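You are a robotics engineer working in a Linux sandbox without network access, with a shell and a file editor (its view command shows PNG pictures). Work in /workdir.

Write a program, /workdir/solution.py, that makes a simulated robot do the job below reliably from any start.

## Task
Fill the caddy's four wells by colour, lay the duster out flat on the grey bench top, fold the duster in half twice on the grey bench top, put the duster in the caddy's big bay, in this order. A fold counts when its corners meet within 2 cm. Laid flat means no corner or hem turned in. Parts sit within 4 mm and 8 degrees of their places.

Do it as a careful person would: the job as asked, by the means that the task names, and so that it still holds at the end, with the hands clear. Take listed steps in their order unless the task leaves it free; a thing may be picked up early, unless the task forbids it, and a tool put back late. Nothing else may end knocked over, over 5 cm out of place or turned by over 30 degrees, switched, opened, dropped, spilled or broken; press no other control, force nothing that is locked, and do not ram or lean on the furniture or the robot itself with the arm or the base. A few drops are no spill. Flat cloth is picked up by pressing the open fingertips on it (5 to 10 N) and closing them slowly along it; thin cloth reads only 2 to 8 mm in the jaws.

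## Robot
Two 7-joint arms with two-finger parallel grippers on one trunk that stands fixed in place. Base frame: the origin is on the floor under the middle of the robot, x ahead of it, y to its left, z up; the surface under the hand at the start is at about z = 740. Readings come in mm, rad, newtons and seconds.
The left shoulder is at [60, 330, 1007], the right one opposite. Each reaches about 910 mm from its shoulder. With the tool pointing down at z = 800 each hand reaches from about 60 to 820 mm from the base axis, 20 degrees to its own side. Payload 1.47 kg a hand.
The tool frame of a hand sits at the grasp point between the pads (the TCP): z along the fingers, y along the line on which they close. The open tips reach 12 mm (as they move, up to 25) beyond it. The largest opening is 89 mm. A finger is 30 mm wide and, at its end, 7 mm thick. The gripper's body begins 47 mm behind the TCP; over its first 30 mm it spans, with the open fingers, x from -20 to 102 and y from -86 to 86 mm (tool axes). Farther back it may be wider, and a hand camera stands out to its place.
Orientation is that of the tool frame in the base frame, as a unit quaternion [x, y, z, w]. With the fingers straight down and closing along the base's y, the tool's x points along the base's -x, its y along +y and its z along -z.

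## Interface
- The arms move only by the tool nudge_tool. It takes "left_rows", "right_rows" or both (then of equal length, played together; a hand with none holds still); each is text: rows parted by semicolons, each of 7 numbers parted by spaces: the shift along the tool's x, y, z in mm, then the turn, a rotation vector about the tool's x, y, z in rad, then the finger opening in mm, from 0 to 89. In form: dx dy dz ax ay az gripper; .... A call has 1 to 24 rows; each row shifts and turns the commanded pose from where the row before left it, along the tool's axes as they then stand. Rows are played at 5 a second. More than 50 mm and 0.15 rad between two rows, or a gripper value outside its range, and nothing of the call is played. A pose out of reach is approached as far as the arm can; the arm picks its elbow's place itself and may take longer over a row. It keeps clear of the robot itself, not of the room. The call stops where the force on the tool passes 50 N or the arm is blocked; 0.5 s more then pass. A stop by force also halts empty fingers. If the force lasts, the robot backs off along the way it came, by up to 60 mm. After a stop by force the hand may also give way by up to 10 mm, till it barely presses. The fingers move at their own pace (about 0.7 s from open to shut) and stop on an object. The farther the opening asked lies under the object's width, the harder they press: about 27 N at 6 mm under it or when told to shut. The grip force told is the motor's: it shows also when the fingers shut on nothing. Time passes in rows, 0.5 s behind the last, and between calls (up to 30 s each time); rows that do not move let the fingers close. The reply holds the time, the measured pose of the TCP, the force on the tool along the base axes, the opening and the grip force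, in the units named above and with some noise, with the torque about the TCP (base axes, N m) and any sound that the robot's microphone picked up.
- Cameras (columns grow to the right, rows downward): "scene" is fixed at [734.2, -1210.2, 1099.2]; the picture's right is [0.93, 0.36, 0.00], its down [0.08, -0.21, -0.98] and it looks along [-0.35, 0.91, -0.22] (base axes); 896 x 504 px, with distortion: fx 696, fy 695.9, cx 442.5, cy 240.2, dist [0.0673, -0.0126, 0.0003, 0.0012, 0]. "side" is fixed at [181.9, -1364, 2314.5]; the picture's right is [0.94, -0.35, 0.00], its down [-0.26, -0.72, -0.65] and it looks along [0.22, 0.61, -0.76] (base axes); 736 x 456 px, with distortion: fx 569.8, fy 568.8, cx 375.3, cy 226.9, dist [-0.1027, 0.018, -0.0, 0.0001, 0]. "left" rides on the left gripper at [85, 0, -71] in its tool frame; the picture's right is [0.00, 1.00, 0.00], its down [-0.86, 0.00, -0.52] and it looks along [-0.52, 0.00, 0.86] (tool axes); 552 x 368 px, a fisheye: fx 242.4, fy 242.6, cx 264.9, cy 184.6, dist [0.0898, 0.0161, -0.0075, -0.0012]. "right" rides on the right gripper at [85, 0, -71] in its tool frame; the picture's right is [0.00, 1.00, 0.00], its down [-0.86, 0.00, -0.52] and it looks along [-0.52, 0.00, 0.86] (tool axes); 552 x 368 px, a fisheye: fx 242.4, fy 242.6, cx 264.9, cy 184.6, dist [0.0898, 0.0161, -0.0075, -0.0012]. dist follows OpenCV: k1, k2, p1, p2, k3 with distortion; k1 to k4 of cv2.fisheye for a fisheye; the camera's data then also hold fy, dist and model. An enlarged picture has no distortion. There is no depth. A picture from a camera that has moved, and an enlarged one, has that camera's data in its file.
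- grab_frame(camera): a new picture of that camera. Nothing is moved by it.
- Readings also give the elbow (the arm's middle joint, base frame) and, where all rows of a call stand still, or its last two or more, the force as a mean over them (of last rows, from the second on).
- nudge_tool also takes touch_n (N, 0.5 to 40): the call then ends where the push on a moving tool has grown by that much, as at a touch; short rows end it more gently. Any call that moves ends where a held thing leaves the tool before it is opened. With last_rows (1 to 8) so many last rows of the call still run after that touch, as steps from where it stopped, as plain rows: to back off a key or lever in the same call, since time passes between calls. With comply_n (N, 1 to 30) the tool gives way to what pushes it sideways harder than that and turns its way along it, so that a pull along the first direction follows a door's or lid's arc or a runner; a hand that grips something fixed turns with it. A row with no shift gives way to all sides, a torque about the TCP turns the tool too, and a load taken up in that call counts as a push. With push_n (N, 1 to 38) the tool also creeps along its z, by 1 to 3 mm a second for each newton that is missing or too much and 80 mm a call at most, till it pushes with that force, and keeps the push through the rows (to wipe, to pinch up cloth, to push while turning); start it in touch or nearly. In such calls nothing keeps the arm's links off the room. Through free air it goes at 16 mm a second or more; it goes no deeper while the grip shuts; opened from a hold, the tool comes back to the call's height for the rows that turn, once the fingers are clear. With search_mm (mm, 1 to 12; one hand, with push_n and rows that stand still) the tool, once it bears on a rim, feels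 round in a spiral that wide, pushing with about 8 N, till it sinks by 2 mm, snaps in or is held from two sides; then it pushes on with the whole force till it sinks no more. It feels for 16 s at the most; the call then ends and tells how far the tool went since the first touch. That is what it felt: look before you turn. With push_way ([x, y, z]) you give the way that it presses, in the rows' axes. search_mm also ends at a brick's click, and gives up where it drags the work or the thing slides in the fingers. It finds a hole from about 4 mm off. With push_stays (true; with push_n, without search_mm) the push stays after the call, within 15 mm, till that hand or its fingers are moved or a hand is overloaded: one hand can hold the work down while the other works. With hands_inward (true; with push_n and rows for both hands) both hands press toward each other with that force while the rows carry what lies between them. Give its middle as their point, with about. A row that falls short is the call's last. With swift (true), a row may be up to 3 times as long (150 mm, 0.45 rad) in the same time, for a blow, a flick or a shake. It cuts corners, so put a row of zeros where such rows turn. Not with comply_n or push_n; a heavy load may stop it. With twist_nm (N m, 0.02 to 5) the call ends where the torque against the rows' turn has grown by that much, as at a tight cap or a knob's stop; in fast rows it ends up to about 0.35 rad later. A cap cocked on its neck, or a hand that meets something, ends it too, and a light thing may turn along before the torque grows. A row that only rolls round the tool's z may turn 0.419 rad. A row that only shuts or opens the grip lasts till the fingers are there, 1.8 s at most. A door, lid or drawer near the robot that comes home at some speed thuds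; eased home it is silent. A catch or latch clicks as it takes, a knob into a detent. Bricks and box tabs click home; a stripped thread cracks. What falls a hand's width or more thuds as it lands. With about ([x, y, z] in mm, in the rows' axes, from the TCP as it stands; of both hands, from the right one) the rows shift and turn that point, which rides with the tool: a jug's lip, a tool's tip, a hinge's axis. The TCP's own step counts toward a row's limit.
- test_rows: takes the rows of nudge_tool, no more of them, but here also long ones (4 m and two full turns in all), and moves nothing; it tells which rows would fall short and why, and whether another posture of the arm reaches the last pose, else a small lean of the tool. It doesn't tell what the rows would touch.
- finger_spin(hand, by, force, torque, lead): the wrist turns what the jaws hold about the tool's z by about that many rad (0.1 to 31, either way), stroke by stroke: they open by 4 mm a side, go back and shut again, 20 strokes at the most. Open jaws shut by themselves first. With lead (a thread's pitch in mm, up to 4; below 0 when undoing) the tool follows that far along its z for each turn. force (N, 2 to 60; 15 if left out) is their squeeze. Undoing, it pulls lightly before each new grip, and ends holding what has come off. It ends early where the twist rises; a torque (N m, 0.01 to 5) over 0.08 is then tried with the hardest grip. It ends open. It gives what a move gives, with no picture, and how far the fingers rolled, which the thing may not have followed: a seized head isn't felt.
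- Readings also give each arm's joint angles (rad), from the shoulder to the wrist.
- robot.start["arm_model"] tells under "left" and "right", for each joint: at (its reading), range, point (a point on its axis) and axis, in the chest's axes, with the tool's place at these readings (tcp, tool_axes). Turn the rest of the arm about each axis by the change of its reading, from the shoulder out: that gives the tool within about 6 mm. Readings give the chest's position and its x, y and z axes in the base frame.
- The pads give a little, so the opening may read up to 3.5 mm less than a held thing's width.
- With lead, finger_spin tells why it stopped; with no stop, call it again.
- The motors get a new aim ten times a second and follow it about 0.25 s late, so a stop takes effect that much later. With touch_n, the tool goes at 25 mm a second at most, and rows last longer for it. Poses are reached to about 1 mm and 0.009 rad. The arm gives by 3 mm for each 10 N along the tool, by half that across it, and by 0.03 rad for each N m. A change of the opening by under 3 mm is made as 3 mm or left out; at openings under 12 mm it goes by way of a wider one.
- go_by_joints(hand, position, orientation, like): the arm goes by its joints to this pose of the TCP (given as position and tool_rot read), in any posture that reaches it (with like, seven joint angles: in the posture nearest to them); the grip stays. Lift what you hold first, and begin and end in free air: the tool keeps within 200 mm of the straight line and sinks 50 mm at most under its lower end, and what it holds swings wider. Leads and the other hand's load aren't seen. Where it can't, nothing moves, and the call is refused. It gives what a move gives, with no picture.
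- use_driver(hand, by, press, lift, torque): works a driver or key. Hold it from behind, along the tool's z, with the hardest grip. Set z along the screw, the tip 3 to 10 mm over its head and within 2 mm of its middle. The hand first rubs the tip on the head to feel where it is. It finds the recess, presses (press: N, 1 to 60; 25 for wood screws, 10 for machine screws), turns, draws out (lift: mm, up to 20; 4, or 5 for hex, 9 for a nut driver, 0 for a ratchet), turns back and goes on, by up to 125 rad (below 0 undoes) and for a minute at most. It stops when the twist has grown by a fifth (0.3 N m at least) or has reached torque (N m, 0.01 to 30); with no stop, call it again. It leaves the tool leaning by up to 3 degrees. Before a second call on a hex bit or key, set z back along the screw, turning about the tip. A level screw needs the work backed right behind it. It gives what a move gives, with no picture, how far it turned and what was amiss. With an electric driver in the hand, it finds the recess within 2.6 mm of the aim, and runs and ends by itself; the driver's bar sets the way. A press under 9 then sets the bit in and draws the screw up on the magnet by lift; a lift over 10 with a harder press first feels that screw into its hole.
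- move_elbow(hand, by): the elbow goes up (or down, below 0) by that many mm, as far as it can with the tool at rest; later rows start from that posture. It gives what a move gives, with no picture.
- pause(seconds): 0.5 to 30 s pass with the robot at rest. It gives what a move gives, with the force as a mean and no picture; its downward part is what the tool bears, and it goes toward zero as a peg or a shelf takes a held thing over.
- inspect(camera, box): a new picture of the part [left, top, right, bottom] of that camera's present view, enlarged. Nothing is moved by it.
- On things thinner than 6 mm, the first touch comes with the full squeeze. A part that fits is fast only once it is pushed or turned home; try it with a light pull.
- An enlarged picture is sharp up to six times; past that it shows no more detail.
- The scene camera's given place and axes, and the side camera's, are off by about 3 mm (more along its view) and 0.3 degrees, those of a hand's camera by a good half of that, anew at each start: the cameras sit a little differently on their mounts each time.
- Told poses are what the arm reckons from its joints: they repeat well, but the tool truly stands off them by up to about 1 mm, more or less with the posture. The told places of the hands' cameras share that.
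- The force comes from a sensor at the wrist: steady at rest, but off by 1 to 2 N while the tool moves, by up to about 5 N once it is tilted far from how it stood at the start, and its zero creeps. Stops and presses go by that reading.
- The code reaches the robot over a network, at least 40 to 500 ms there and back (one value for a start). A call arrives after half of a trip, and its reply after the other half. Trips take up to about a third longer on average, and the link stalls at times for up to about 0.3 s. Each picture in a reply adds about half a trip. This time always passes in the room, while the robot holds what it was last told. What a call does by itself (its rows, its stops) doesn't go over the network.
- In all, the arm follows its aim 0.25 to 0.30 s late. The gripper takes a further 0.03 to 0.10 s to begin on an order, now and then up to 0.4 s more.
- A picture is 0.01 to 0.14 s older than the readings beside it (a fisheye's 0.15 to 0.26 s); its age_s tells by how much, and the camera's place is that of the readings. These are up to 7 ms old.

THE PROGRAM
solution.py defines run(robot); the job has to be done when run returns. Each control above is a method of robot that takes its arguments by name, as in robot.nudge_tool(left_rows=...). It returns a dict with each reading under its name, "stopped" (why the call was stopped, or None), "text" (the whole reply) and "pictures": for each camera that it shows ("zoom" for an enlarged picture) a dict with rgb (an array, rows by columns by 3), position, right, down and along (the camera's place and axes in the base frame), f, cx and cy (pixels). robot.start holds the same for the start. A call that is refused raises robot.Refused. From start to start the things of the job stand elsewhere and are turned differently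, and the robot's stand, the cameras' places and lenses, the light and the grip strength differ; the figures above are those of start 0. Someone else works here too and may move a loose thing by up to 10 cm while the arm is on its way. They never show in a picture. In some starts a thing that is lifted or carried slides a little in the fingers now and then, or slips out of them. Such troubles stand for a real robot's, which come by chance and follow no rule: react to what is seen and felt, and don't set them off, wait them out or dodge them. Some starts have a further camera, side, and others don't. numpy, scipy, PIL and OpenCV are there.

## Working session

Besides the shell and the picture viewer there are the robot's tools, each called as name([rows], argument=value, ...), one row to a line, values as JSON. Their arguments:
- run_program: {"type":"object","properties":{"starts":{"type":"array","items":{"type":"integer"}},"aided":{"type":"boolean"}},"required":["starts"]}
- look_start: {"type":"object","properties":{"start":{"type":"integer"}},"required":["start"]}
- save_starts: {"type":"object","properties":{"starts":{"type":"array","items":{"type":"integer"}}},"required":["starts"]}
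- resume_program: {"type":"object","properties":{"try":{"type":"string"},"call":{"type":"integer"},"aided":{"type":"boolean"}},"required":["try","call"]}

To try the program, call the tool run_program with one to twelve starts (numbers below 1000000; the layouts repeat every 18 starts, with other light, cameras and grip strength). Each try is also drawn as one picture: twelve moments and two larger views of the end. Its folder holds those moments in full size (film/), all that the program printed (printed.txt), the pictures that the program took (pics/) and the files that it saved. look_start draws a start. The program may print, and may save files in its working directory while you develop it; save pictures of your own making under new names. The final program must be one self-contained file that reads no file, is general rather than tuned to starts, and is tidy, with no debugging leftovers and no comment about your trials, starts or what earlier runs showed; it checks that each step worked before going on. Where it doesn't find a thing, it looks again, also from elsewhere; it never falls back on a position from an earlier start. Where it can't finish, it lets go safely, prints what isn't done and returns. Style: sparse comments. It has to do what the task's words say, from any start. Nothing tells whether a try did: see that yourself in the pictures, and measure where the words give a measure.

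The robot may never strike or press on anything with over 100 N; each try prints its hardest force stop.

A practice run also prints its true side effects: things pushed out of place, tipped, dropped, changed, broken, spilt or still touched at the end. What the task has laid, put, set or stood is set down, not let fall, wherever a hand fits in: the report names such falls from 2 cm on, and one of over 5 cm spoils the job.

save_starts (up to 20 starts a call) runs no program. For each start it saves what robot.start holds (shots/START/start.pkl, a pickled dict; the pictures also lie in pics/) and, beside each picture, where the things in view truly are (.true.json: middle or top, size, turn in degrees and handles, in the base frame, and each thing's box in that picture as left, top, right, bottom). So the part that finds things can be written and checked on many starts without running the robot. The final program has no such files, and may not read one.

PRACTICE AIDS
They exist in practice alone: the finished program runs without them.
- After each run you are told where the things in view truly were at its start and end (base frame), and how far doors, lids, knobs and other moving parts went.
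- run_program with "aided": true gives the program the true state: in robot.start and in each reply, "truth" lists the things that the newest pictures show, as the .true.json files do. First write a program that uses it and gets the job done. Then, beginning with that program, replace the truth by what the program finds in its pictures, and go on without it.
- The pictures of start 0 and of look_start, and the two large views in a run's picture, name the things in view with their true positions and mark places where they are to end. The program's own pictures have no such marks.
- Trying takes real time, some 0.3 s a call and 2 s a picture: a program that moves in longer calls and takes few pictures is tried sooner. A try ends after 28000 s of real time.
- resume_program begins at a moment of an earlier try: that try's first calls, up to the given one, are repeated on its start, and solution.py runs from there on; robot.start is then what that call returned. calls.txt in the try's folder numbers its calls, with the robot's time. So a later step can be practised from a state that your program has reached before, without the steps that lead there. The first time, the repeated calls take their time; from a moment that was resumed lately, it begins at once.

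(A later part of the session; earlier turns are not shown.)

```bash
cd /workdir/dev; cat d_outline.py dbg.py m2.py mk.sh
```

```text
# ---------------------------------------------------------------- the duster's outline

DUSTER = 300.0


def fit_line(points):
    middle = points.mean(0)
    d = np.linalg.svd(points - middle, full_matrices=False)[2][0]
    return middle, d * np.sign(d @ (points[-1] - points[0]))


def cross(a, b):
    return a[..., 0] * b[..., 1] - a[..., 1] * b[..., 0]


class Tip:
    """A convex corner of an outline, with the straight runs that leave it."""

    def __init__(self, rim, i):
        self.index, self.xy = i, rim[i]
        sides = [rim[(i + s * np.arange(len(rim) // 2)) % len(rim)] for s in (-1, 1)]
        lines = [fit_line(side[4:24]) for side in sides]
        self.back, self.forth = lines[0][1], lines[1][1]
        self.angle = math.degrees(math.acos(np.clip(self.back @ self.forth, -1, 1)))
        self.inward = unit(self.back + self.forth)
        self.rough = max(abs(cross(d, side[4:24] - m)).max() for side, (m, d) in zip(sides, lines))
        meet = lines[0][0] + self.back * cross(lines[1][0] - lines[0][0], self.forth) / (cross(self.back, self.forth) + 1e-9)
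        self.blunt = norm(meet - self.xy)
        self.square = math.exp(-((self.angle - 88) / 19) ** 2 - (self.blunt / 14) ** 2 - (self.rough / 6) ** 2)
        self.runs = []
        for side, (m, d) in zip(sides, lines):
            astray = abs(cross(d, side[10:] - m)) > 3 + 0.05 * np.arange(len(side) - 10) * 2
            self.runs.append((2.0 * (10 + np.argmax(astray)) - 8, d))


class Outline:
    """The duster's rim as seen from above, counter-clockwise with a point every 2 mm."""

    def __init__(self, plan, mask):
        contour = max(cv2.findContours(mask.astype(np.uint8), cv2.RETR_EXTERNAL, cv2.CHAIN_APPROX_NONE)[0], key=len)
        rim = ndimage.gaussian_filter1d(plan.xy[contour[:, 0, 1], contour[:, 0, 0]], 1.2, axis=0, mode='wrap')
        if cross(rim, np.roll(rim, -1, 0)).sum() < 0:
            rim = rim[::-1]
        rim = np.vstack([rim, rim[:1]])
        run = np.r_[0, np.cumsum(np.linalg.norm(np.diff(rim, axis=0), axis=1))]
        self.rim = rim = np.stack([np.interp(np.arange(0, run[-1], 2.0), run, c) for c in rim.T], 1)
        self.plan, self.mask = plan, ndimage.binary_fill_holes(mask)
        self.share = self.mask.sum() * plan.cell ** 2 / DUSTER ** 2
        self.middle = plan.xy[self.mask].mean(0)
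        a, b = rim - np.roll(rim, 10, 0), np.roll(rim, -10, 0) - rim
        bend = np.arctan2(cross(a, b), (a * b).sum(1))
        peaks = (bend > 0.5) & (bend == ndimage.maximum_filter1d(bend, 21, mode='wrap'))
        self.tips = [Tip(rim, i) for i in np.flatnonzero(peaks)]

    def between(self, a, b):
        return self.rim[(a.index + np.arange((b.index - a.index) % len(self.rim) + 1)) % len(self.rim)]

    def covers(self, xy):
        return self.plan.read(self.mask, np.atleast_2d(xy)) > 0.5

    def box(self):
        """The corners of the smallest rectangle round the rim."""
        return cv2.boxPoints(cv2.minAreaRect(self.rim.astype(np.float32))).astype(float)

    def size(self):
        box = self.box()
        return sorted((norm(box[1] - box[0]), norm(box[2] - box[1])))

    def sides(self):
        """The middles of the four sides of a roughly rectangular rim, counter-clockwise."""
        n = len(self.rim)
        ends = sorted(np.linalg.norm(self.rim - c, axis=1).argmin() for c in self.box())
        return [self.rim[(a + np.arange((b - a) % n + 1)) % n] for a, b in zip(ends, ends[1:] + ends[:1])]


def find_duster(pic, near, half=360):
    """The duster's outline in a picture from above, and whether all of it shows."""
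    plan = Plan(near, half, 1.5, 1.0)
    seen = ndimage.binary_opening(plan.take(pic, pic['masks']['orange']) > 0.5)
    patches = blobs(ndimage.binary_closing(seen, iterations=2), 1500)
    if not patches:
        return None, False
    sat = plan.take(pic, pic['hsv'][1])
    mask = max(patches, key=lambda b: np.maximum(sat[b[0]] - 0.55, 0).sum())[0]
    open_view = plan.take(pic, ~finger_mask(pic)) > 0.5
    open_view[[0, -1]] = open_view[:, [0, -1]] = False
    return Outline(plan, mask), np.count_nonzero(ndimage.binary_dilation(mask, iterations=3) & ~open_view) < 12


import time as _time
_T0 = _time.time()
_DBG = dict(rig=None, truth={})
np.set_printoptions(precision=1, suppress=True, linewidth=200)


def fmt(v):
    if isinstance(v, (float, np.floating)):
        return '%.2f' % v if abs(v) < 10 else '%.1f' % v
    if isinstance(v, (list, tuple)):
        return '(' + ' '.join(fmt(x) for x in v) + ')'
    return str(v)


def log(*a, truth=None):
    rig = _DBG['rig']
    a = [fmt(v) for v in a]
    t = _DBG['truth'].get(truth)
    if t:
        a += ['| TRUE', ' '.join('%d,%d,%d' % tuple(c) for c in t.get('own_corners') or [t['centre']]), t.get('lies_open') or t.get('tilt')]
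    with open('log.txt', 'a') as f:
        print('[%d %.0fs %.0fw]' % (_DBG['n'], rig.now.get('time', 0) if rig else 0, _time.time() - _T0), *a, file=f)


class Spy:
    def __init__(self, robot):
        self._r = robot
        self.start, self.Refused = robot.start, robot.Refused
        _DBG['n'] = 0
        if robot.start.get('time', 1) != 0:
            import pickle
            self.start = dict(robot.pause(seconds=0.5))
            self.start['arm_model'] = robot.start.get('arm_model') or pickle.load(open('/workdir/shots/0/start.pkl', 'rb'))['arm_model']
            self.start['pictures'] = {h: robot.grab_frame(camera=h)['pictures'][h] for h in HANDS}
        self._note(robot.start)

    def _note(self, r):
        for t in r.get('truth', []):
            _DBG['truth'][t['name']] = t

    def __getattr__(self, name):
        def call(**kw):
            r = getattr(self._r, name)(**kw)
            _DBG['n'] += 1
            self._note(r)
            if r.get('pictures'):
                with open('pics.txt', 'a') as f:
                    import glob, json
                    rig = _DBG['rig']
                    print(json.dumps(dict(n=_DBG['n'], file=sorted(glob.glob('pics/*.png'))[-1], cam=kw.get('camera'), truth=r.get('truth'),
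                                          now={k: v for k, v in (rig.now if rig else {}).items() if k.endswith(('position', 'rot', 'width'))})), file=f)
            extra = [l for l in r['text'].split('\n') if not l.startswith(('time', 'left_', 'right_', 'chest', 'left joints', 'right joints', 'taken')) and 'times; it has' not in l and 'stops so far' not in l]
            if extra and not ('as much as was asked' in extra[0] and len(extra) == 1):
                log('   !', name, ' / '.join(extra)[:330])
            for h in HANDS:
                if h + '_elbow' in r and r[h + '_elbow'][2] < 1050:
                    log('   ! low elbow', h, r[h + '_elbow'])
            return r
        return call


def show(o, marks=()):
    _DBG['k'] = _DBG.get('k', 0) + 1
    pic, plan = _DBG['pic'], Plan(o.middle, 250, 1.25, 1.0)
    im = np.dstack([plan.take(pic, pic['rgb'][..., c]) for c in (2, 1, 0)]).astype(np.uint8)[::-1, ::-1].copy()

    def px(xy):
        ij = (np.asarray(xy[:2]) - plan.origin) / plan.cell
        return int(plan.shape[1] - 1 - ij[1]), int(plan.shape[0] - 1 - ij[0])
    for t in o.tips:
        cv2.circle(im, px(t.xy), 3, (255, 0, 0), -1)
        cv2.putText(im, '%.0f/%.1f' % (t.angle, t.square), px(t.xy - 14 * t.inward + (0, 20)), 0, 0.42, (120, 0, 0), 1)
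    for i, c in enumerate(_DBG['truth'].get('duster', {}).get('own_corners', [])):
        cv2.drawMarker(im, px(c), (0, 0, 0), cv2.MARKER_CROSS, 8)
        cv2.putText(im, 'ABCD'[i] + '%d' % (c[2] - 740), px(np.array(c[:2]) - (0, 5)), 0, 0.4, (0, 90, 0), 1)
    cv2.putText(im, '%.2f (%d,%d)' % (o.share, *o.middle), (4, 392), 0, 0.5, (0, 0, 0), 1)
    cv2.imwrite('v%02d_%d.png' % (_DBG['k'], _DBG['n']), im)


def snap(tag, holds, size=230):
    rig = _DBG['rig']
    if 'scene' not in _DBG:
        _DBG['scene'] = rig.robot.start['pictures'].get('scene') or rig.robot.grab_frame(camera='scene')['pictures']['scene']
    sc = _DBG['scene']
    c = np.mean([rig.pose(k.hand)[0] for k in holds], 0)
    c[2] = (c[2] + BENCH) / 2 + 20
    u = project(sc, c)
    r = sc['f'] * size / norm(c - sc['position'])
    box = np.clip(np.r_[u - r, u + r], 0, [896, 504, 896, 504]).astype(int).tolist()
    im = rig.robot.inspect(camera='scene', box=box)['pictures']['zoom']['rgb']
    _DBG['k'] = _DBG.get('k', 0) + 1
    cv2.imwrite('v%02d_%d_%s.png' % (_DBG['k'], _DBG['n'], tag), im[..., ::-1])
    log(tag, truth='duster')


_sort_colours = sort_colours


def sort_colours(pic, grey):
    _DBG['pic'] = pic
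    return _sort_colours(pic, grey)


def spread_of():
    c = np.array(_DBG['truth'].get('duster', {}).get('own_corners', np.zeros((4, 3))))
    return sorted(round(norm(a - b)) for a, b in itertools.combinations(c, 2))


def fake_bench(rig):
    T = _DBG['truth']
    bx, by = T['grey bench top']['top'][:2]
    top = max(T[n]['centre'][1] for n in ('polish jar', 'dust brush', 'swab tube', 'screen spray') if n in T)
    b = Bench(rig)
    b.bay, b.ahead, b.front, b.caddy_side = vec(bx - 147, by - 345), vec(1, 0), bx - 340, max(by - 245, top + 25)
    b.wells = {c: b.bay + (130, y) for c, y in zip(THINGS, (-66.5, -16.5, 24.5, 72.4))}
    return b


def run(robot):
    rig = _DBG['rig'] = Rig(Spy(robot))
    d = Duster(rig, fake_bench(rig))
    d.near = vec(*_DBG['truth']['duster']['centre'][:2])
    for h in HANDS:
        rig.swing(h, *rig.parked(h)[:2])
    log('place', d.place)
    if d.lay_flat():
        for step in (d.fold_first, d.fold_second, d.stow):
            if not step():
                break
            o = d.look()
            log('after', step.__name__, o.share, o.size(), spread_of(), truth='duster')
#!/bin/bash
cd /workdir/dev; cat "$@" > /workdir/solution.py; python3 -m py_compile /workdir/solution.py && date
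```

```bash
cd /workdir; ls runs; ls runs/013_start11 | head -50; cat dev/mont.py dev/rows.py; cat shots/0/pics/000_scene.true.json | head -c 3000
```

```text
002_start0
003_start0
004_start0
005_start0
006_start0
006_start13
006_start16
006_start7
007_start0
007_start11
007_start14
007_start7
008_start0
008_start11
008_start12
008_start13
008_start3
008_start9
009_start9
010_start9
011_start9
012_start9
013_start0
013_start10
013_start11
013_start12
013_start13
013_start15
013_start3
013_start9
calls.txt
film
film.png
log.txt
pics
pics.txt
printed.txt
solution.py
v01_4.png
v02_10_hang.png
v03_13.png
v04_17.png
v05_23_hang.png
v06_26.png
v07_30.png
v08_36_hang.png
v09_39.png
v10_44_hang.png
v11_49.png
v12_60.png
v13_67_hang.png
v14_72.png
v15_79_hang.png
v16_84.png
v17_91_hang.png
v18_96.png
v19_103_hang.png
v20_108.png
v21_115_hang.png
v22_120.png
import sys,glob,cv2,numpy as np,os
# usage: mont.py out cols cell files...
out,cols,cell=sys.argv[1],int(sys.argv[2]),int(sys.argv[3])
fs=sys.argv[4:]
ims=[]
for f in fs:
    a=cv2.imread(f); s=cell/a.shape[1]
    a=cv2.resize(a,None,fx=s,fy=s,interpolation=cv2.INTER_AREA if s<1 else cv2.INTER_CUBIC)[:,:cell]
    p=f.split('/')
    cv2.putText(a,os.path.basename(f)[:-4] if len(set(os.path.dirname(x) for x in fs))==1 else p[-3 if p[-2] in('pics','film') else -2][:12]+'/'+p[-1][:-4],(3,14),0,0.45,(0,255,255),1)
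    ims.append(a)
rows=[]
for i in range(0,len(ims),cols):
    r=ims[i:i+cols]; h=max(a.shape[0] for a in r)
    c=np.zeros((h,cols*cell,3),np.uint8)
    for j,a in enumerate(r): c[:a.shape[0],j*cell:j*cell+a.shape[1]]=a
    rows.append(c)
cv2.imwrite(out,np.vstack(rows))
import sys,glob,cv2,numpy as np,os,re
# rows.py cell maxcols pattern-exclude run dirs...
cell,cols,ex=int(sys.argv[1]),int(sys.argv[2]),sys.argv[3]
rows=[]
for r in sys.argv[4:]:
    fs=[f for f in sorted(glob.glob(r+'/v*.png')) if not re.search(ex,os.path.basename(f))]
    for k in range(0,len(fs),cols):
        c=np.zeros((cell,cols*cell,3),np.uint8)
        for j,f in enumerate(fs[k:k+cols]):
            a=cv2.imread(f); s=cell/max(a.shape[:2]); a=cv2.resize(a,None,fx=s,fy=s,interpolation=cv2.INTER_AREA)[:cell,:cell]
            cv2.putText(a,r.split('start')[-1]+':'+os.path.basename(f)[4:-4],(2,12),0,0.42,(0,255,255),1)
            c[:a.shape[0],j*cell:j*cell+a.shape[1]]=a
        rows.append(c)
cv2.imwrite('/workdir/v/a.png',np.vstack(rows))
{"time_s": 0.0, "things": [{"name": "screen spray", "centre": [337.0, -456.0, 800.0], "size": [34.0, 34.0, 120.0], "yaw": 122.0, "tilt": 0, "foot_top_z": [740.0, 860.0], "box": [349, 271, 377, 366]}, {"name": "swab tube", "centre": [368.0, -121.0, 789.0], "size": [27.0, 27.0, 98.0], "yaw": -180.0, "tilt": 0, "foot_top_z": [740.0, 838.0], "box": [462, 236, 478, 295]}, {"name": "dust brush", "centre": [317.0, -123.0, 790.0], "size": [20.0, 20.0, 100.0], "yaw": -99.0, "tilt": 0, "foot_top_z": [740.0, 840.0], "box": [435, 234, 447, 292]}, {"name": "polish jar", "centre": [344.0, -540.0, 768.0], "size": [45.0, 45.0, 57.0], "yaw": 64.0, "tilt": 0, "foot_top_z": [740.0, 797.0], "box": [315, 336, 355, 396]}, {"name": "duster", "centre": [518.0, 184.0, 758.0], "corners":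 [[579.0, 229.0, 774.0], [544.0, 277.0, 747.0], [414.0, 86.0, 741.0], [437.0, 58.0, 752.0]], "top_z": 799.0, "own_corners": [[518.0, 269.0, 756.0], [561.0, 202.0, 741.0], [414.0, 86.0, 741.0], [501.0, 249.0, 751.0]], "lies_open": 0.25, "box": [525, 228, 623, 270]}, {"name": "grey bench top", "top": [635.0, -30.0, 740.0], "size": [1180.0, 680.0], "yaw": -90.0}, {"name": "caddy's big bay", "top": [488.0, -375.0, 744.0], "size": [194.0, 191.0], "yaw": -90.0}, {"name": "cleaning caddy", "centre": [520.0, -375.0, 755.0], "size": [200.0, 260.0, 30.0], "yaw": -90.0, "tilt": 0, "foot_top_z": [740.0, 770.0], "box": [395, 309, 629, 408]}, {"name": "scrap tray", "centre": [475.0, -748.0, 752.0], "size": [150.0, 140.0, 20.0], "yaw": 0.0, "tilt": 0, "foot_top_z": [742.0, 762.0], "box": [233, 435, 459, 507]}]}
```

```bash
cd /workdir; python3 dev/mont.py v/a.png 6 300 runs/013_start11/v0[2589]*hang.png runs/013_start9/v0*hang.png runs/013_start13/v0*hang.png runs/013_start0/v0*hang.png runs/013_start12/v0*hang.png; python3 -c "
import cv2;print(cv2.imread('/workdir/v/a.png').shape)"
```

```text
(507, 1800, 3)
```

View /workdir/v/a.png

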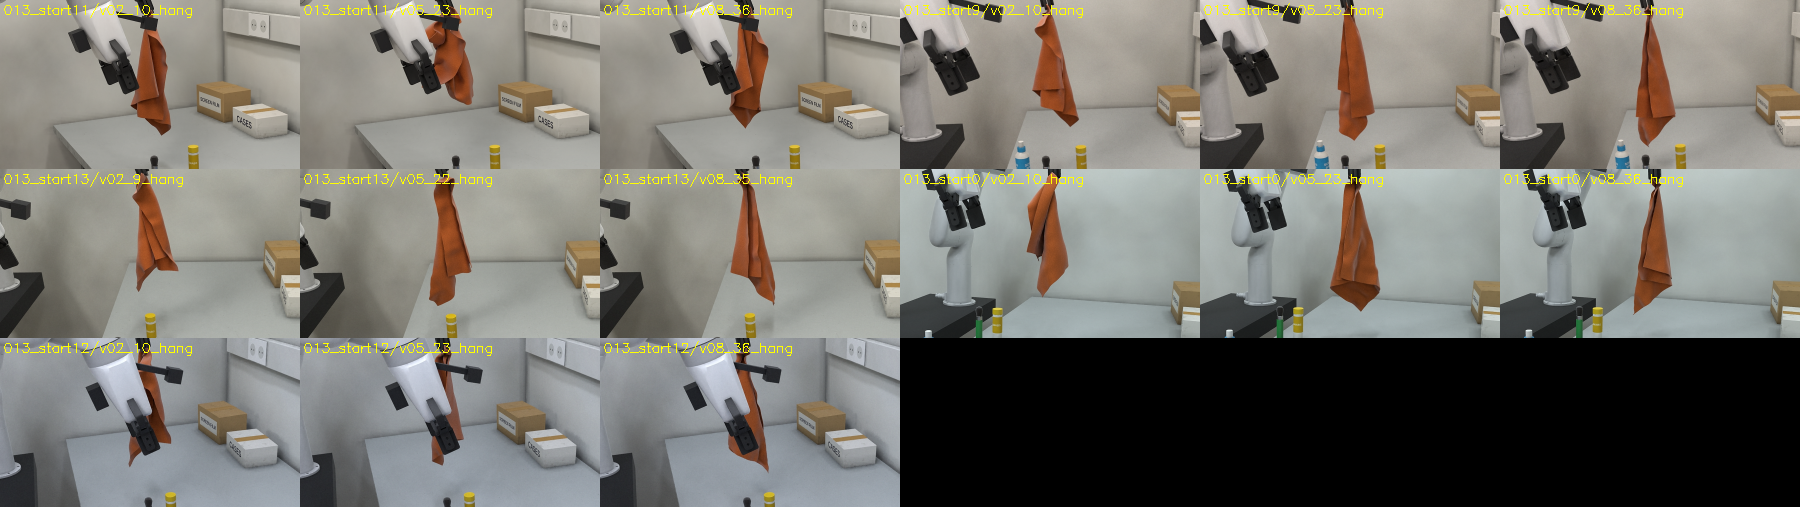

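```bash
cd /workdir; for s in 11 9 13 0 12 3 10 15; do echo "== $s"; grep -E "\] hang" runs/013_start$s/log.txt | cut -c1-130 | head -6; done; cat dev/b_see.py; cat dev/c_wells.py
```

```text
== 11
[10 32s 93w] hang | TRUE 629,-1,820 603,-86,891 555,-116,1148 573,-133,972 0.11
[23 76s 253w] hang | TRUE 586,-140,1153 539,7,1123 662,-10,935 505,-44,981 0.13
[36 115s 399w] hang | TRUE 571,-21,855 594,-60,914 553,-113,1147 574,-42,983 0.11
[44 140s 514w] hang | TRUE 390,-58,990 401,157,796 407,149,1000 432,68,972 0.16
[67 214s 736w] hang | TRUE 814,-89,1034 813,181,1013 795,205,773 824,-77,782 0.1
[79 251s 856w] hang | TRUE 423,-92,781 408,183,776 421,209,1014 414,-79,1011 0.1
== 9
[10 30s 99w] hang | TRUE 568,40,843 552,-39,911 523,-96,1139 559,-58,977 0.12
[23 62s 229w] hang | TRUE 530,-66,1184 491,-14,965 526,-9,818 525,-48,896 0.09
[36 97s 357w] hang | TRUE 507,9,792 529,-78,904 534,-67,1179 483,-69,905 0.1
[52 133s 475w] hang | TRUE 392,-6,783 371,245,759 378,289,1043 363,10,1020 0.15
[69 180s 602w] hang | TRUE 765,-19,1031 754,248,1011 734,271,763 742,-12,782 0.13
[81 217s 722w] hang | TRUE 406,-20,779 386,257,783 363,278,1037 362,-18,1032 0.15
== 13
[9 28s 87w] hang | TRUE 586,35,839 706,-30,925 619,-90,1148 648,-48,964 0.14
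[22 63s 223w] hang | TRUE 633,-67,1160 621,-16,908 583,5,810 686,-17,931 0.12
[35 94s 331w] hang | TRUE 689,3,809 661,-45,914 628,-66,1182 625,-38,909 0.11
[50 132s 471w] hang | TRUE 681,24,831 650,-87,946 617,-92,1171 643,-87,927 0.12
[63 163s 583w] hang | TRUE 631,-64,1183 607,12,937 601,-40,806 602,-12,911 0.09
[76 194s 698w] hang | TRUE 578,12,833 680,58,972 629,-96,1158 654,3,902 0.1
== 0
[10 31s 115w] hang | TRUE 463,-17,1157 463,-65,962 487,-116,876 447,-134,991 0.11
[23 73s 255w] hang | TRUE 506,38,806 469,-78,921 480,-75,1177 459,-81,915 0.14
[36 110s 377w] hang | TRUE 490,-69,1177 473,-86,918 436,-5,800 479,-84,949 0.1
[51 148s 524w] hang | TRUE 496,1,1179 451,-59,916 419,-43,813 462,-85,939 0.09
[64 182s 649w] hang | TRUE 481,-56,849 517,-14,972 491,-100,1178 515,-6,907 0.11
[77 215s 780w] hang | TRUE 479,-72,1174 460,42,930 536,-58,823 497,-35,927 0.12
== 12
[10 25s 75w] hang | TRUE 433,-16,841 544,-65,914 485,-124,1133 500,-33,968 0.13
[23 61s 212w] hang | TRUE 493,-119,1175 485,-80,940 478,9,828 460,-136,969 0.1
[36 93s 323w] hang | TRUE 546,-29,807 497,11,934 489,-101,1177 540,-34,914 0.1
[83 193s 599w] hang | TRUE 506,-26,815 466,-50,928 489,-42,1148 498,-47,932 0.09
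[96 226s 734w] hang | TRUE 478,-136,1157 511,-126,915 443,-35,820 471,-48,978 0.12
[109 257s 850w] hang | TRUE 560,-98,882 462,-115,1128 506,9,1143 468,-102,903 0.11
== 3
[10 28s 104w] hang | TRUE 563,-42,849 491,-114,879 555,-64,1088 499,-48,1026 0.12
[43 106s 357w] hang | TRUE 644,-37,781 606,-149,741 558,-105,751 598,-11,797 0.19
[57 140s 478w] hang | TRUE 554,-87,935 555,-103,1184 541,-166,931 485,-80,815 0.15
== 10
[10 29s 94w] hang | TRUE 523,14,843 649,2,916 569,-97,1144 568,-34,960 0.13
[23 64s 222w] hang | TRUE 574,-98,1172 585,-56,902 546,-22,824 606,-44,939 0.1
[36 101s 349w] hang | TRUE 632,4,803 629,-36,913 581,-66,1182 546,-67,915 0.1
[51 138s 482w] hang | TRUE 644,-38,788 563,-70,881 563,-10,1160 549,-55,927 0.09
[64 172s 603w] hang | TRUE 580,-82,1185 565,-59,957 626,24,832 562,-58,905 0.11
[77 203s 717w] hang | TRUE 553,-70,811 614,-17,912 580,-73,1183 596,-23,912 0.1
== 15
[10 26s 75w] hang | TRUE 557,59,840 623,-36,912 591,-84,1147 547,-24,961 0.12
[23 58s 196w] hang | TRUE 561,-63,1136 556,-18,911 574,15,867 570,99,1059 0.12
[45 111s 383w] hang | TRUE 539,13,921 593,6,1104 649,-67,1005 576,-36,836 0.13
[108 269s 753w] hang | TRUE 560,-29,910 579,19,786 618,-97,914 583,-56,1161 0.15


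# ---------------------------------------------------------------- the caddy and the things for its wells

CADDY_TOP, CADDY_FLOOR = 30.0, 3.5
# parts: bottom, top, lower radius, upper radius, shade; grip: height of the TCP on the thing; ring: its well's ring
THINGS = {
    'red': dict(name='polish jar', grip=60, width=45, ring=24.3, parts=[
        (0, 24, 22, 22, 'pale'), (24, 43, 22, 22, 'red'), (43, 57, 22.5, 22.5, 'red')]),
    'green': dict(name='dust brush', grip=62, width=18, ring=11.2, parts=[
        (0, 65, 9, 9, 'green'), (65, 75, 8.3, 8.3, None), (75, 92, 7.3, 10, 'dark'), (92, 100, 10, 6, 'dark')]),
    'yellow': dict(name='swab tube', grip=98, width=27, ring=15.2, parts=[
        (0, 29, 13, 13, 'pale'), (29, 77, 13, 13, 'yellow'), (77, 84, 13, 13, 'pale'), (84, 98, 13.5, 13.5, 'yellow')]),
    'blue': dict(name='screen spray', grip=88, width=34, ring=19.3, parts=[
        (0, 33, 17, 17, 'pale'), (33, 80, 17, 17, 'blue'), (80, 84, 17, 17, 'pale'), (84, 95, 17, 9, 'pale'),
        (95, 107, 10, 10, 'blue'), (107, 120, 6.5, 6.5, 'pale')]),
}
for _t in THINGS.values():
    _t['height'] = _t['parts'][-1][1]
    _t['radius'] = _t['parts'][0][2]
SHADES = ['none', 'pale', 'dark', 'red', 'green', 'yellow', 'blue']
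CIRCLE = np.array([way(a) for a in range(0, 360, 15)])


def outline_of(cam, colour, foot, axis):
    """The thing's parts as polygons in a picture, the farthest first."""
    u = unit(np.cross(axis, vec(0.6, 0.8, 0.1)))
    ring = CIRCLE @ np.array([u, np.cross(axis, u)])
    eye = (cam['position'] - foot) @ axis
    parts = sorted(THINGS[colour]['parts'], key=lambda s: -abs((s[0] + s[1]) / 2 - eye))
    rims = np.array([[foot + z0 * axis + r0 * ring, foot + z1 * axis + r1 * ring] for z0, z1, r0, r1, _ in parts])
    return [(uv.reshape(-1, 2), part[4]) for uv, part in zip(project(cam, rims), parts)]


def likeness(pic, colour, foot, axis, window, hidden=None):
    """Overlap (0 to 1) between the thing's colours, drawn at this pose, and those seen in a window of the picture."""
    (u0, v0), (u1, v1) = window
    drawn = np.zeros((v1 - v0, u1 - u0), np.uint8)
    for uv, shade in outline_of(pic, colour, foot, axis):
        hull = cv2.convexHull(np.clip((uv - (u0, v0)) * 16, -1e6, 1e6).astype(np.int32))
        cv2.fillConvexPoly(drawn, hull, SHADES.index(shade or 'none'), shift=4)
    shared = either = 0
    for shade in {colour} | ({'dark'} if colour == 'green' else set()):
        a, b = drawn == SHADES.index(shade), pic['masks'][shade][v0:v1, u0:u1]
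        if hidden is not None:
            a, b = a & ~hidden[v0:v1, u0:u1], b & ~hidden[v0:v1, u0:u1]
        shared, either = shared + np.count_nonzero(a & b), either + np.count_nonzero(a | b)
    return shared / max(either, 1)


def window_round(pic, colour, foot, axis, spare):
    uv = np.vstack([p for p, _ in outline_of(pic, colour, foot, axis)])
    pad = spare * pic['f'] / norm(foot + 40 * axis - pic['position']) + 2
    size = np.array(pic['rgb'].shape[1::-1])
    lo = np.clip(uv.min(0) - pad, 0, size - 2).astype(int)
    return lo, np.clip(uv.max(0) + pad, lo + 1, size).astype(int)


def climb(score, x, steps, finest):
    """Pattern search for the best score."""
    x, steps = np.array(x, float), np.array(steps, float)
    best = score(x)
    for _ in range(60):
        moved = False
        for i, sign in itertools.product(range(len(x)), (1, -1)):
            y = x.copy()
            y[i] += sign * steps[i]
            value = score(y)
            if value > best + 1e-6:
                x, best, moved = y, value, True
        if not moved:
            if steps[0] <= finest:
                break
            steps /= 2
    return x, best


def finger_mask(pic):
    """The gripper's own black parts: dark patches that run into the picture's border."""
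    labels, _ = ndimage.label(pic['masks']['dark'])
    edge = np.unique(np.r_[labels[-1], labels[:, 0], labels[:, -1]])
    return np.isin(labels, edge[edge > 0])


def blobs(mask, least):
    n, labels, stats, middles = cv2.connectedComponentsWithStats(mask.astype(np.uint8))
    return [(labels == i, middles[i]) for i in 1 + np.argsort(-stats[1:, 4])[:8] if stats[i, 4] >= least]


def fit_upright(pic, colour, xy, level=0.0, finest=0.5):
    hidden = finger_mask(pic)
    for step in (6.0, 1.0):
        window = window_round(pic, colour, at(xy, level), UP, 14 if step > 1 else 8)
        xy, score = climb(lambda v: likeness(pic, colour, at(v, level), UP, window, hidden), xy, (step, step),
                          max(finest, step / 4) if step > 1 else finest)
    return xy, score


def find_upright(pic, colour, on_bench):
    """The best standing match in a picture, as (place, likeness)."""
    parts = [s for s in THINGS[colour]['parts'] if s[4] == colour]
    best = None, 0.0
    for _, middle in blobs(ndimage.binary_closing(pic['masks'][colour], iterations=2), 12):
        for height in {(parts[0][0] + parts[0][1]) / 2, (parts[-1][0] + parts[-1][1]) / 2}:
            xy = on_level(pic, middle, height)
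            if on_bench(xy):
                best = max(best, fit_upright(pic, colour, xy), key=lambda f: f[1])
    return best


def caddy_candidates(pic):
    plan = Plan((650, -150), (400, 550), 4.0, CADDY_TOP / 2)
    patches = blobs(ndimage.binary_opening(plan.take(pic, pic['masks']['navy']) > 0.5, iterations=2), 800)
    patches.sort(key=lambda b: abs(math.log(b[0].sum() * plan.cell ** 2 / (200 * 260))))
    return [plan.xy[mask].mean(0) for mask, _ in patches[:3]]


def find_ring(pic, colour, near, within):
    """The middle of a well's coloured ring and the share of the ring that shows."""
    radius = THINGS[colour]['ring']
    plan = Plan(near, within + radius, 1.0, CADDY_TOP)
    seen, navy = plan.take(pic, pic['masks'][colour]), plan.take(pic, pic['masks']['navy'])
    k = int((radius + 8) / plan.cell)
    r = np.hypot(*np.mgrid[-k:k + 1, -k:k + 1]) * plan.cell

    def share(image, zone):
        return cv2.filter2D(image, -1, (zone / zone.sum()).astype(np.float32))
    score = share(seen, abs(r - radius) < 1.3) - share(seen, abs(r - radius) > 4)
    score *= share(navy, (r > radius + 3) & (r < radius + 8)) > 0.3
    xy = plan.xy[np.unravel_index(score.argmax(), score.shape)]
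    points = on_level(pic, np.argwhere(pic['masks'][colour])[:, ::-1], CADDY_TOP)
    for band in (3.5, 2.5, 2.0):
        points = points[abs(np.linalg.norm(points - xy, axis=1) - radius) < band + 1]
        if len(points) < 12 or score.max() < 0.1:
            return None, 0.0
        xy = optimize.least_squares(lambda v: np.linalg.norm(points - v[:2], axis=1) - v[2], [*xy, radius],
                                    bounds=([-2e3, -2e3, radius - 0.6], [2e3, 2e3, radius + 0.6])).x[:2]
    d = points - xy
    return xy, len(np.unique((np.arctan2(d[:, 1], d[:, 0]) + np.pi) * 12 // np.pi % 24)) / 24


def find_front_edge(pic, y0, y1):
    """x of the bench's front edge, where its pale top gives way to the floor."""
    plan = Plan((450, (y0 + y1) / 2), (300, (y1 - y0) / 2), 2.0, 0)
    hue, sat, val = pic['hsv']
    pale = plan.take(pic, (val > 0.72) & (sat < 0.13)) > 0.5
    floor = plan.take(pic, (val > 0.2) & (val < 0.95) & ((val < 0.72) | (sat > 0.13)) & (sat < 0.42)) > 0.5
    k = np.r_[np.ones(12), np.zeros(13)]
    step = (ndimage.correlate1d(floor.astype(float), k, 0, mode='constant')
            * ndimage.correlate1d(pale.astype(float), k[::-1], 0, mode='constant')).mean(1) / 144
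    return (plan.xy[step.argmax(), 0, 0], step.max())


# ---------------------------------------------------------------- the bench

class Bench:
    """What is known of the bench: its front edge and the caddy."""

    def __init__(self, rig):
        self.rig = rig
        self.wells = {}
        self.ahead = self.bay = self.front = None

    def survey(self, y, x=490.0, h='right'):
        self.rig.move({h: (at((x, y), 340), tool(0, 31), 89)})
        return self.rig.picture(h)

    def find_caddy(self, guesses):
        """Looks at each likely place from above, till the row of rings shows."""
        rig = self.rig
        for guess in guesses:
            R = tool(0, 31)
            p = rig.over('right', guess + (45, 0), 260, R)
            p[0] = min(p[0], 720)
            rig.move({'right': (p, R, 89)})
            pic = rig.close_up('right', disc(guess + (40, 0), 160, CADDY_TOP))
            rings = {c: find_ring(pic, c, guess, 160) for c in THINGS}
            rings = {c: xy for c, (xy, share) in rings.items() if share > 0.5}
            if self.set_wells(rings, guess):
                return True
        return False

    def set_wells(self, rings, middle):
        known = self.wells
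        if len(rings) < len(THINGS):
            shared = [c for c in rings if c in known]
            if len(shared) < 2:
                return False
            a, b = shared[0], shared[-1]
            M = turn(UP, heading(rings[b] - rings[a]) - heading(known[b] - known[a]))[:2, :2]
            rings = {c: rings.get(c, rings[a] + M @ (known[c] - known[a])) for c in known}
        ends = max(itertools.combinations(rings.values(), 2), key=lambda e: norm(e[0] - e[1]))
        ahead, centre = perp(unit(ends[1] - ends[0])), (ends[0] + ends[1]) / 2
        if abs(norm(ends[1] - ends[0]) - 140) > 25 or max(abs((xy - centre) @ ahead) for xy in rings.values()) > 4:
            return False
        self.ahead = ahead * np.sign((centre - middle) @ ahead)
        self.wells = rings
        self.bay = centre - 130 * self.ahead + 3 * unit(rings['red'] - rings['blue'])
        return True

    def locate(self):
        for y in (None, -250, -450, -50):
            pic = self.rig.first['right'] if y is None and not self.wells else self.survey(y or -300)
            if self.find_caddy(caddy_candidates(pic)):
                return
        raise GiveUp('the caddy was not found')

    def from_caddy(self, xy):
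        """Distance to the caddy's outer wall, below zero inside it."""
        d = np.asarray(xy) - (self.bay + 32 * self.ahead)
        return np.maximum(abs(d @ self.ahead) - 130, abs(d @ perp(self.ahead)) - 100)

    def room(self, points):
        """How far these points of a hand stay from the caddy and from what stands in its wells."""
        return min(clearance(points, self.wells),
                   np.maximum(self.from_caddy(points[:, :2]), points[:, 2] - BENCH - CADDY_TOP).min())

    def holds(self, xy):
        return -330 < xy[0] - self.bay[0] < 330 and -250 < xy[1] - self.bay[1] < 800


# ---------------------------------------------------------------- filling the wells

def gripper_points(opening):
    w = opening / 2
    half = [(x, y, z) for x in (-15, 0, 15) for y, z in ((w, 24), (w + 7, 24), (w + 13, 11), (w, 0), (w + 13, -5))]
    half += [(x, y, z) for x in (-12, 12) for y, z in ((w + 20, -20), (w + 36, -38), (w + 52, -52))]
    half += [(x, y, -47) for x in (-20, 0, 20) for y in (0, 18, 36, 55)]
    half += [(x, y, z) for x in (-38, 38) for y in (0, 25, 50) for z in (-80, -115, -150, -190)]
    half += [(-62, 17, -80), (-62, 17, -125), (100, 15, -75), (85, 15, -55)]
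    return np.vstack([half, np.array(half) * (1, -1, 1)]).astype(float)


def clearance(points, others):
    gaps = [np.maximum(np.linalg.norm(points[:, :2] - xy, axis=1) - THINGS[c]['radius'] - 1,
                       points[:, 2] - BENCH - THINGS[c]['height'] - CADDY_FLOOR).min() for c, xy in others.items()]
    return min(gaps, default=1e3)


class Wells:
    HAND = 'right'

    def __init__(self, rig, bench):
        self.rig, self.bench = rig, bench
        self.where, self.seated = {}, set()

    def sight(self, pics):
        for colour in set(THINGS) - self.seated:
            xy, score = max((find_upright(pic, colour, self.bench.holds) for pic in pics), key=lambda f: f[1])
            log('sight', colour, xy, score)
            if score > 0.42:
                self.where[colour] = xy

    def search(self, colour):
        self.where.pop(colour, None)
        for dx, dy in ((-130, 100), (-130, -120), (-50, 300), (50, 0)):
            x, y = self.bench.bay + (dx, dy)
            self.sight([self.bench.survey(y, np.clip(x, 420, 600))])
            if colour in self.where:
                return True
        return False

    def others(self, colour):
        return {c: xy for c, xy in self.where.items() if c != colour}

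    def plan_grasp(self, colour, xy):
        """The heading and lean that keep the hand clear of the neighbours, with the well in reach."""
        thing, chain, bench = THINGS[colour], self.rig.chain[self.HAND], self.bench
        points = gripper_points(thing['width'] + 22)
        p, well = at(xy, thing['grip']), at(bench.wells[colour], thing['grip'] + 50)
        straight = heading(p - chain.shoulder)
        options = []
        for lean, off in itertools.product(range(8, 49, 4), range(-100, 101, 10)):
            R = tool(straight + off, lean)
            spare = min(chain.spare(p, R), chain.spare(p + 110 * UP, R))
            if min(spare, chain.spare(well, tool(heading(bench.ahead), lean))) < 15:
                continue
            hand = p + points @ R.T
            gap = min(clearance(hand, self.others(colour)),
                      np.maximum(bench.from_caddy(hand[:, :2]), hand[:, 2] - BENCH - CADDY_TOP).min() + 12)
            cost = 2 * max(0, 14 - gap) + 0.3 * max(0, 25 - gap) + 0.04 * abs(off) + 0.15 * abs(lean - 24) \
                + 0.1 * max(0, spare - 370)
            options.append((cost, straight + off, lean, gap))
        for _, yaw, lean, gap in sorted(options)[:25]:
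            if chain.solve(p, tool(yaw, lean)) is not None:
                log('grasp plan', yaw, lean, gap)
                return yaw, lean, gap
        raise GiveUp('the %s is out of reach' % thing['name'])

    def pick(self, colour):
        """Takes a standing thing. Returns the lean of the tool and the thing's foot and axis in the tool's axes."""
        rig, h, thing = self.rig, self.HAND, THINGS[colour]
        xy = self.where[colour]
        for _ in range(4):
            yaw, lean, _ = self.plan_grasp(colour, xy)
            R = tool(yaw, lean)
            rig.move({h: (rig.over(h, xy, 168, R), R, 89)})
            pic = rig.close_up(h, disc(xy, 60, 0, thing['height']))
            seen, score = find_upright(pic, colour, self.bench.holds)
            log('close look', seen, score)
            if score < 0.6:
                return None
            seen, score = fit_upright(pic, colour, seen, finest=0.12)
            shift, xy = norm(seen - xy), seen
            self.where[colour] = xy
            if shift < 9:
                break
        else:
            return None
        log('fine', xy, score, truth=thing['name'])
        p = at(xy, thing['grip'])
        rig.move({h: [(at(xy, 168), R, thing['width'] + 22), (at(xy, thing['height'] + 40),)]}, rest=0)
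        if rig.move({h: (p, R)}, step=5, touch_n=5):
            log('blocked on the way down')
            rig.move({h: (at(xy, 168), R)})
            return None
        rig.trim(h, p, R)
        pic = rig.close_up(h, disc(xy, 40, 0, thing['height']))
        seen, score = fit_upright(pic, colour, xy, finest=0.12)
        log('between fingers', seen - xy, score)
        if score < 0.5 or norm(seen - xy) > 6:
            rig.move({h: (at(xy, 168), R)})
            return None
        rig.set_fingers(**{h: thing['width'] - 8})
        log('gripped', rig.width(h), rig.now[h + '_grip_force'], rig.force(h))
        if not self.in_hand(colour):
            rig.set_fingers(**{h: thing['width'] + 22})
            rig.move({h: (at(xy, 168), R)})
            return None
        rig.close_up(h, disc(xy, 40, 0, thing['height']))
        p, R = rig.pose(h)
        foot = R.T @ (at(xy, 0) - p)
        foot[1] = 0
        return lean, foot, R.T @ UP

    def in_hand(self, colour):
        return abs(self.rig.width(self.HAND) - THINGS[colour]['width'] + 1) < 5.5

    def carry_height(self, colour, a, b, foot, yaws, lean):
        """How high the thing's foot has to be to pass everything on the way."""
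        thing = THINGS[colour]
        points = gripper_points(thing['width'])
        for height in (48, 75, 105):
            gaps = []
            for t in np.linspace(0, 1, 16):
                R, base = tool(yaws[0] + t * (yaws[1] - yaws[0]), lean), at(a + t * (b - a), height)
                swept = np.vstack([base + (points - foot) @ R.T, disc(base[:2], thing['radius'], height)])
                gaps.append(clearance(swept, self.others(colour)))
            if min(gaps) > min(18, gaps[0] - 1, gaps[-1] - 1):
                return height
        return 138

    def put(self, colour, lean, foot, axis):
        rig, h, thing, bench = self.rig, self.HAND, THINGS[colour], self.bench
        p, R0 = rig.pose(h)
        yaw = heading(bench.ahead)
        R = tool(yaw, lean)
        near = bench.wells[colour] - 78 * bench.ahead
        height = self.carry_height(colour, self.where[colour], near, foot, (heading(R0[:, 0]), yaw), lean)
        del self.where[colour]
        why = rig.move({h: [(p + height * UP,), (at(near, height) - R @ foot, R), (at(near, 48) - R @ foot,)]}, step=30)
        log('carried', height, why, rig.width(h), rig.now[h + '_elbow'])
        if why or not self.in_hand(colour):
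            return False
        pic = rig.close_up(h, np.vstack([disc(bench.wells[colour], 36, CADDY_TOP), disc(near, 30, 48, 48 + thing['height'])]))
        well, share = find_ring(pic, colour, bench.wells[colour], 30)
        log('well', well, share, None if well is None else well - bench.wells[colour], truth=thing['name'])
        if share < 0.5:
            return False
        bench.wells[colour] = well
        rig.move({h: [(at(well, 48) - R @ foot,), (at(well, CADDY_TOP + 4) - R @ foot,)]}, step=25)
        for _ in range(3):
            p, Q = rig.pose(h)
            miss = at(well, CADDY_TOP + 4) - (p + Q @ foot)
            if norm(miss[:2]) < 0.3:
                break
            rig.move({h: (p + miss,)})
        log('over the well', miss, rig.force(h))

        def depth():
            p, Q = rig.pose(h)
            return (p + Q @ foot)[2] - BENCH
        why = rig.move({h: (rig.pose(h)[0] + (CADDY_FLOOR - 3 - depth()) * UP,)}, step=3, touch_n=4, rest=0)
        log('lowered', depth(), rig.force(h), why and why[:40])
        if depth() > CADDY_FLOOR + 3:
            p, Q = rig.pose(h)
            rig.nudge({h: [(p, Q, rig.opening[h])] * 4}, push_n=10, search_mm=4, push_way=(Q.T @ -UP).round(3).tolist())
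            log('searched', depth(), rig.pose(h)[0] - p, rig.force(h), rig.now['stopped'], rig.now['text'].split('\n')[:2], rig.now['text'].split('\n')[-2:])
        rig.set_fingers(**{h: thing['width'] + 6})
        p, Q = rig.pose(h)
        rig.move({h: [(at(p, thing['height'] + 40),), (at(p, 175),)]}, step=20)
        pic = rig.close_up(h, disc(well, 50, 0, thing['height']))
        seen, score = fit_upright(pic, colour, well, CADDY_FLOOR)
        log('seated?', seen - well, score, truth=thing['name'])
        self.where[colour] = well
        self.seated.add(colour)
        return True

    def fill(self):
        self.sight(list(self.rig.first.values()))
        for colour in THINGS:
            for _ in range(4):
                if colour not in self.where and not self.search(colour):
                    break
                held = self.pick(colour)
                if held is None:
                    self.search(colour)
                elif self.put(colour, *held):
                    break
                else:
                    p, _ = self.rig.pose(self.HAND)
                    self.rig.move({self.HAND: (at(p, 200),)})
```

```bash
cd /workdir; python3 dev/mont.py v/a.png 4 400 runs/013_start11/v0[13467]_*[0-9].png runs/013_start11/v09_39.png runs/013_start11/v1[124]_*[0-9].png runs/013_start11/v1[68]_*[0-9].png runs/013_start11/v20_108.png; which gcc g++ cc clang; python3 -c "import numba" ; python3 -c "import mujoco"; pip list 2>/dev/null | head -30
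```

```text
which: no gcc in (/usr/local/sbin:/usr/local/bin:/usr/sbin:/usr/bin:/sbin:/bin)
which: no g++ in (/usr/local/sbin:/usr/local/bin:/usr/sbin:/usr/bin:/sbin:/bin)
which: no cc in (/usr/local/sbin:/usr/local/bin:/usr/sbin:/usr/bin:/sbin:/bin)
which: no clang in (/usr/local/sbin:/usr/local/bin:/usr/sbin:/usr/bin:/sbin:/bin)
Traceback (most recent call last):
  File "<string>", line 1, in <module>
    import numba
ModuleNotFoundError: No module named 'numba'
```

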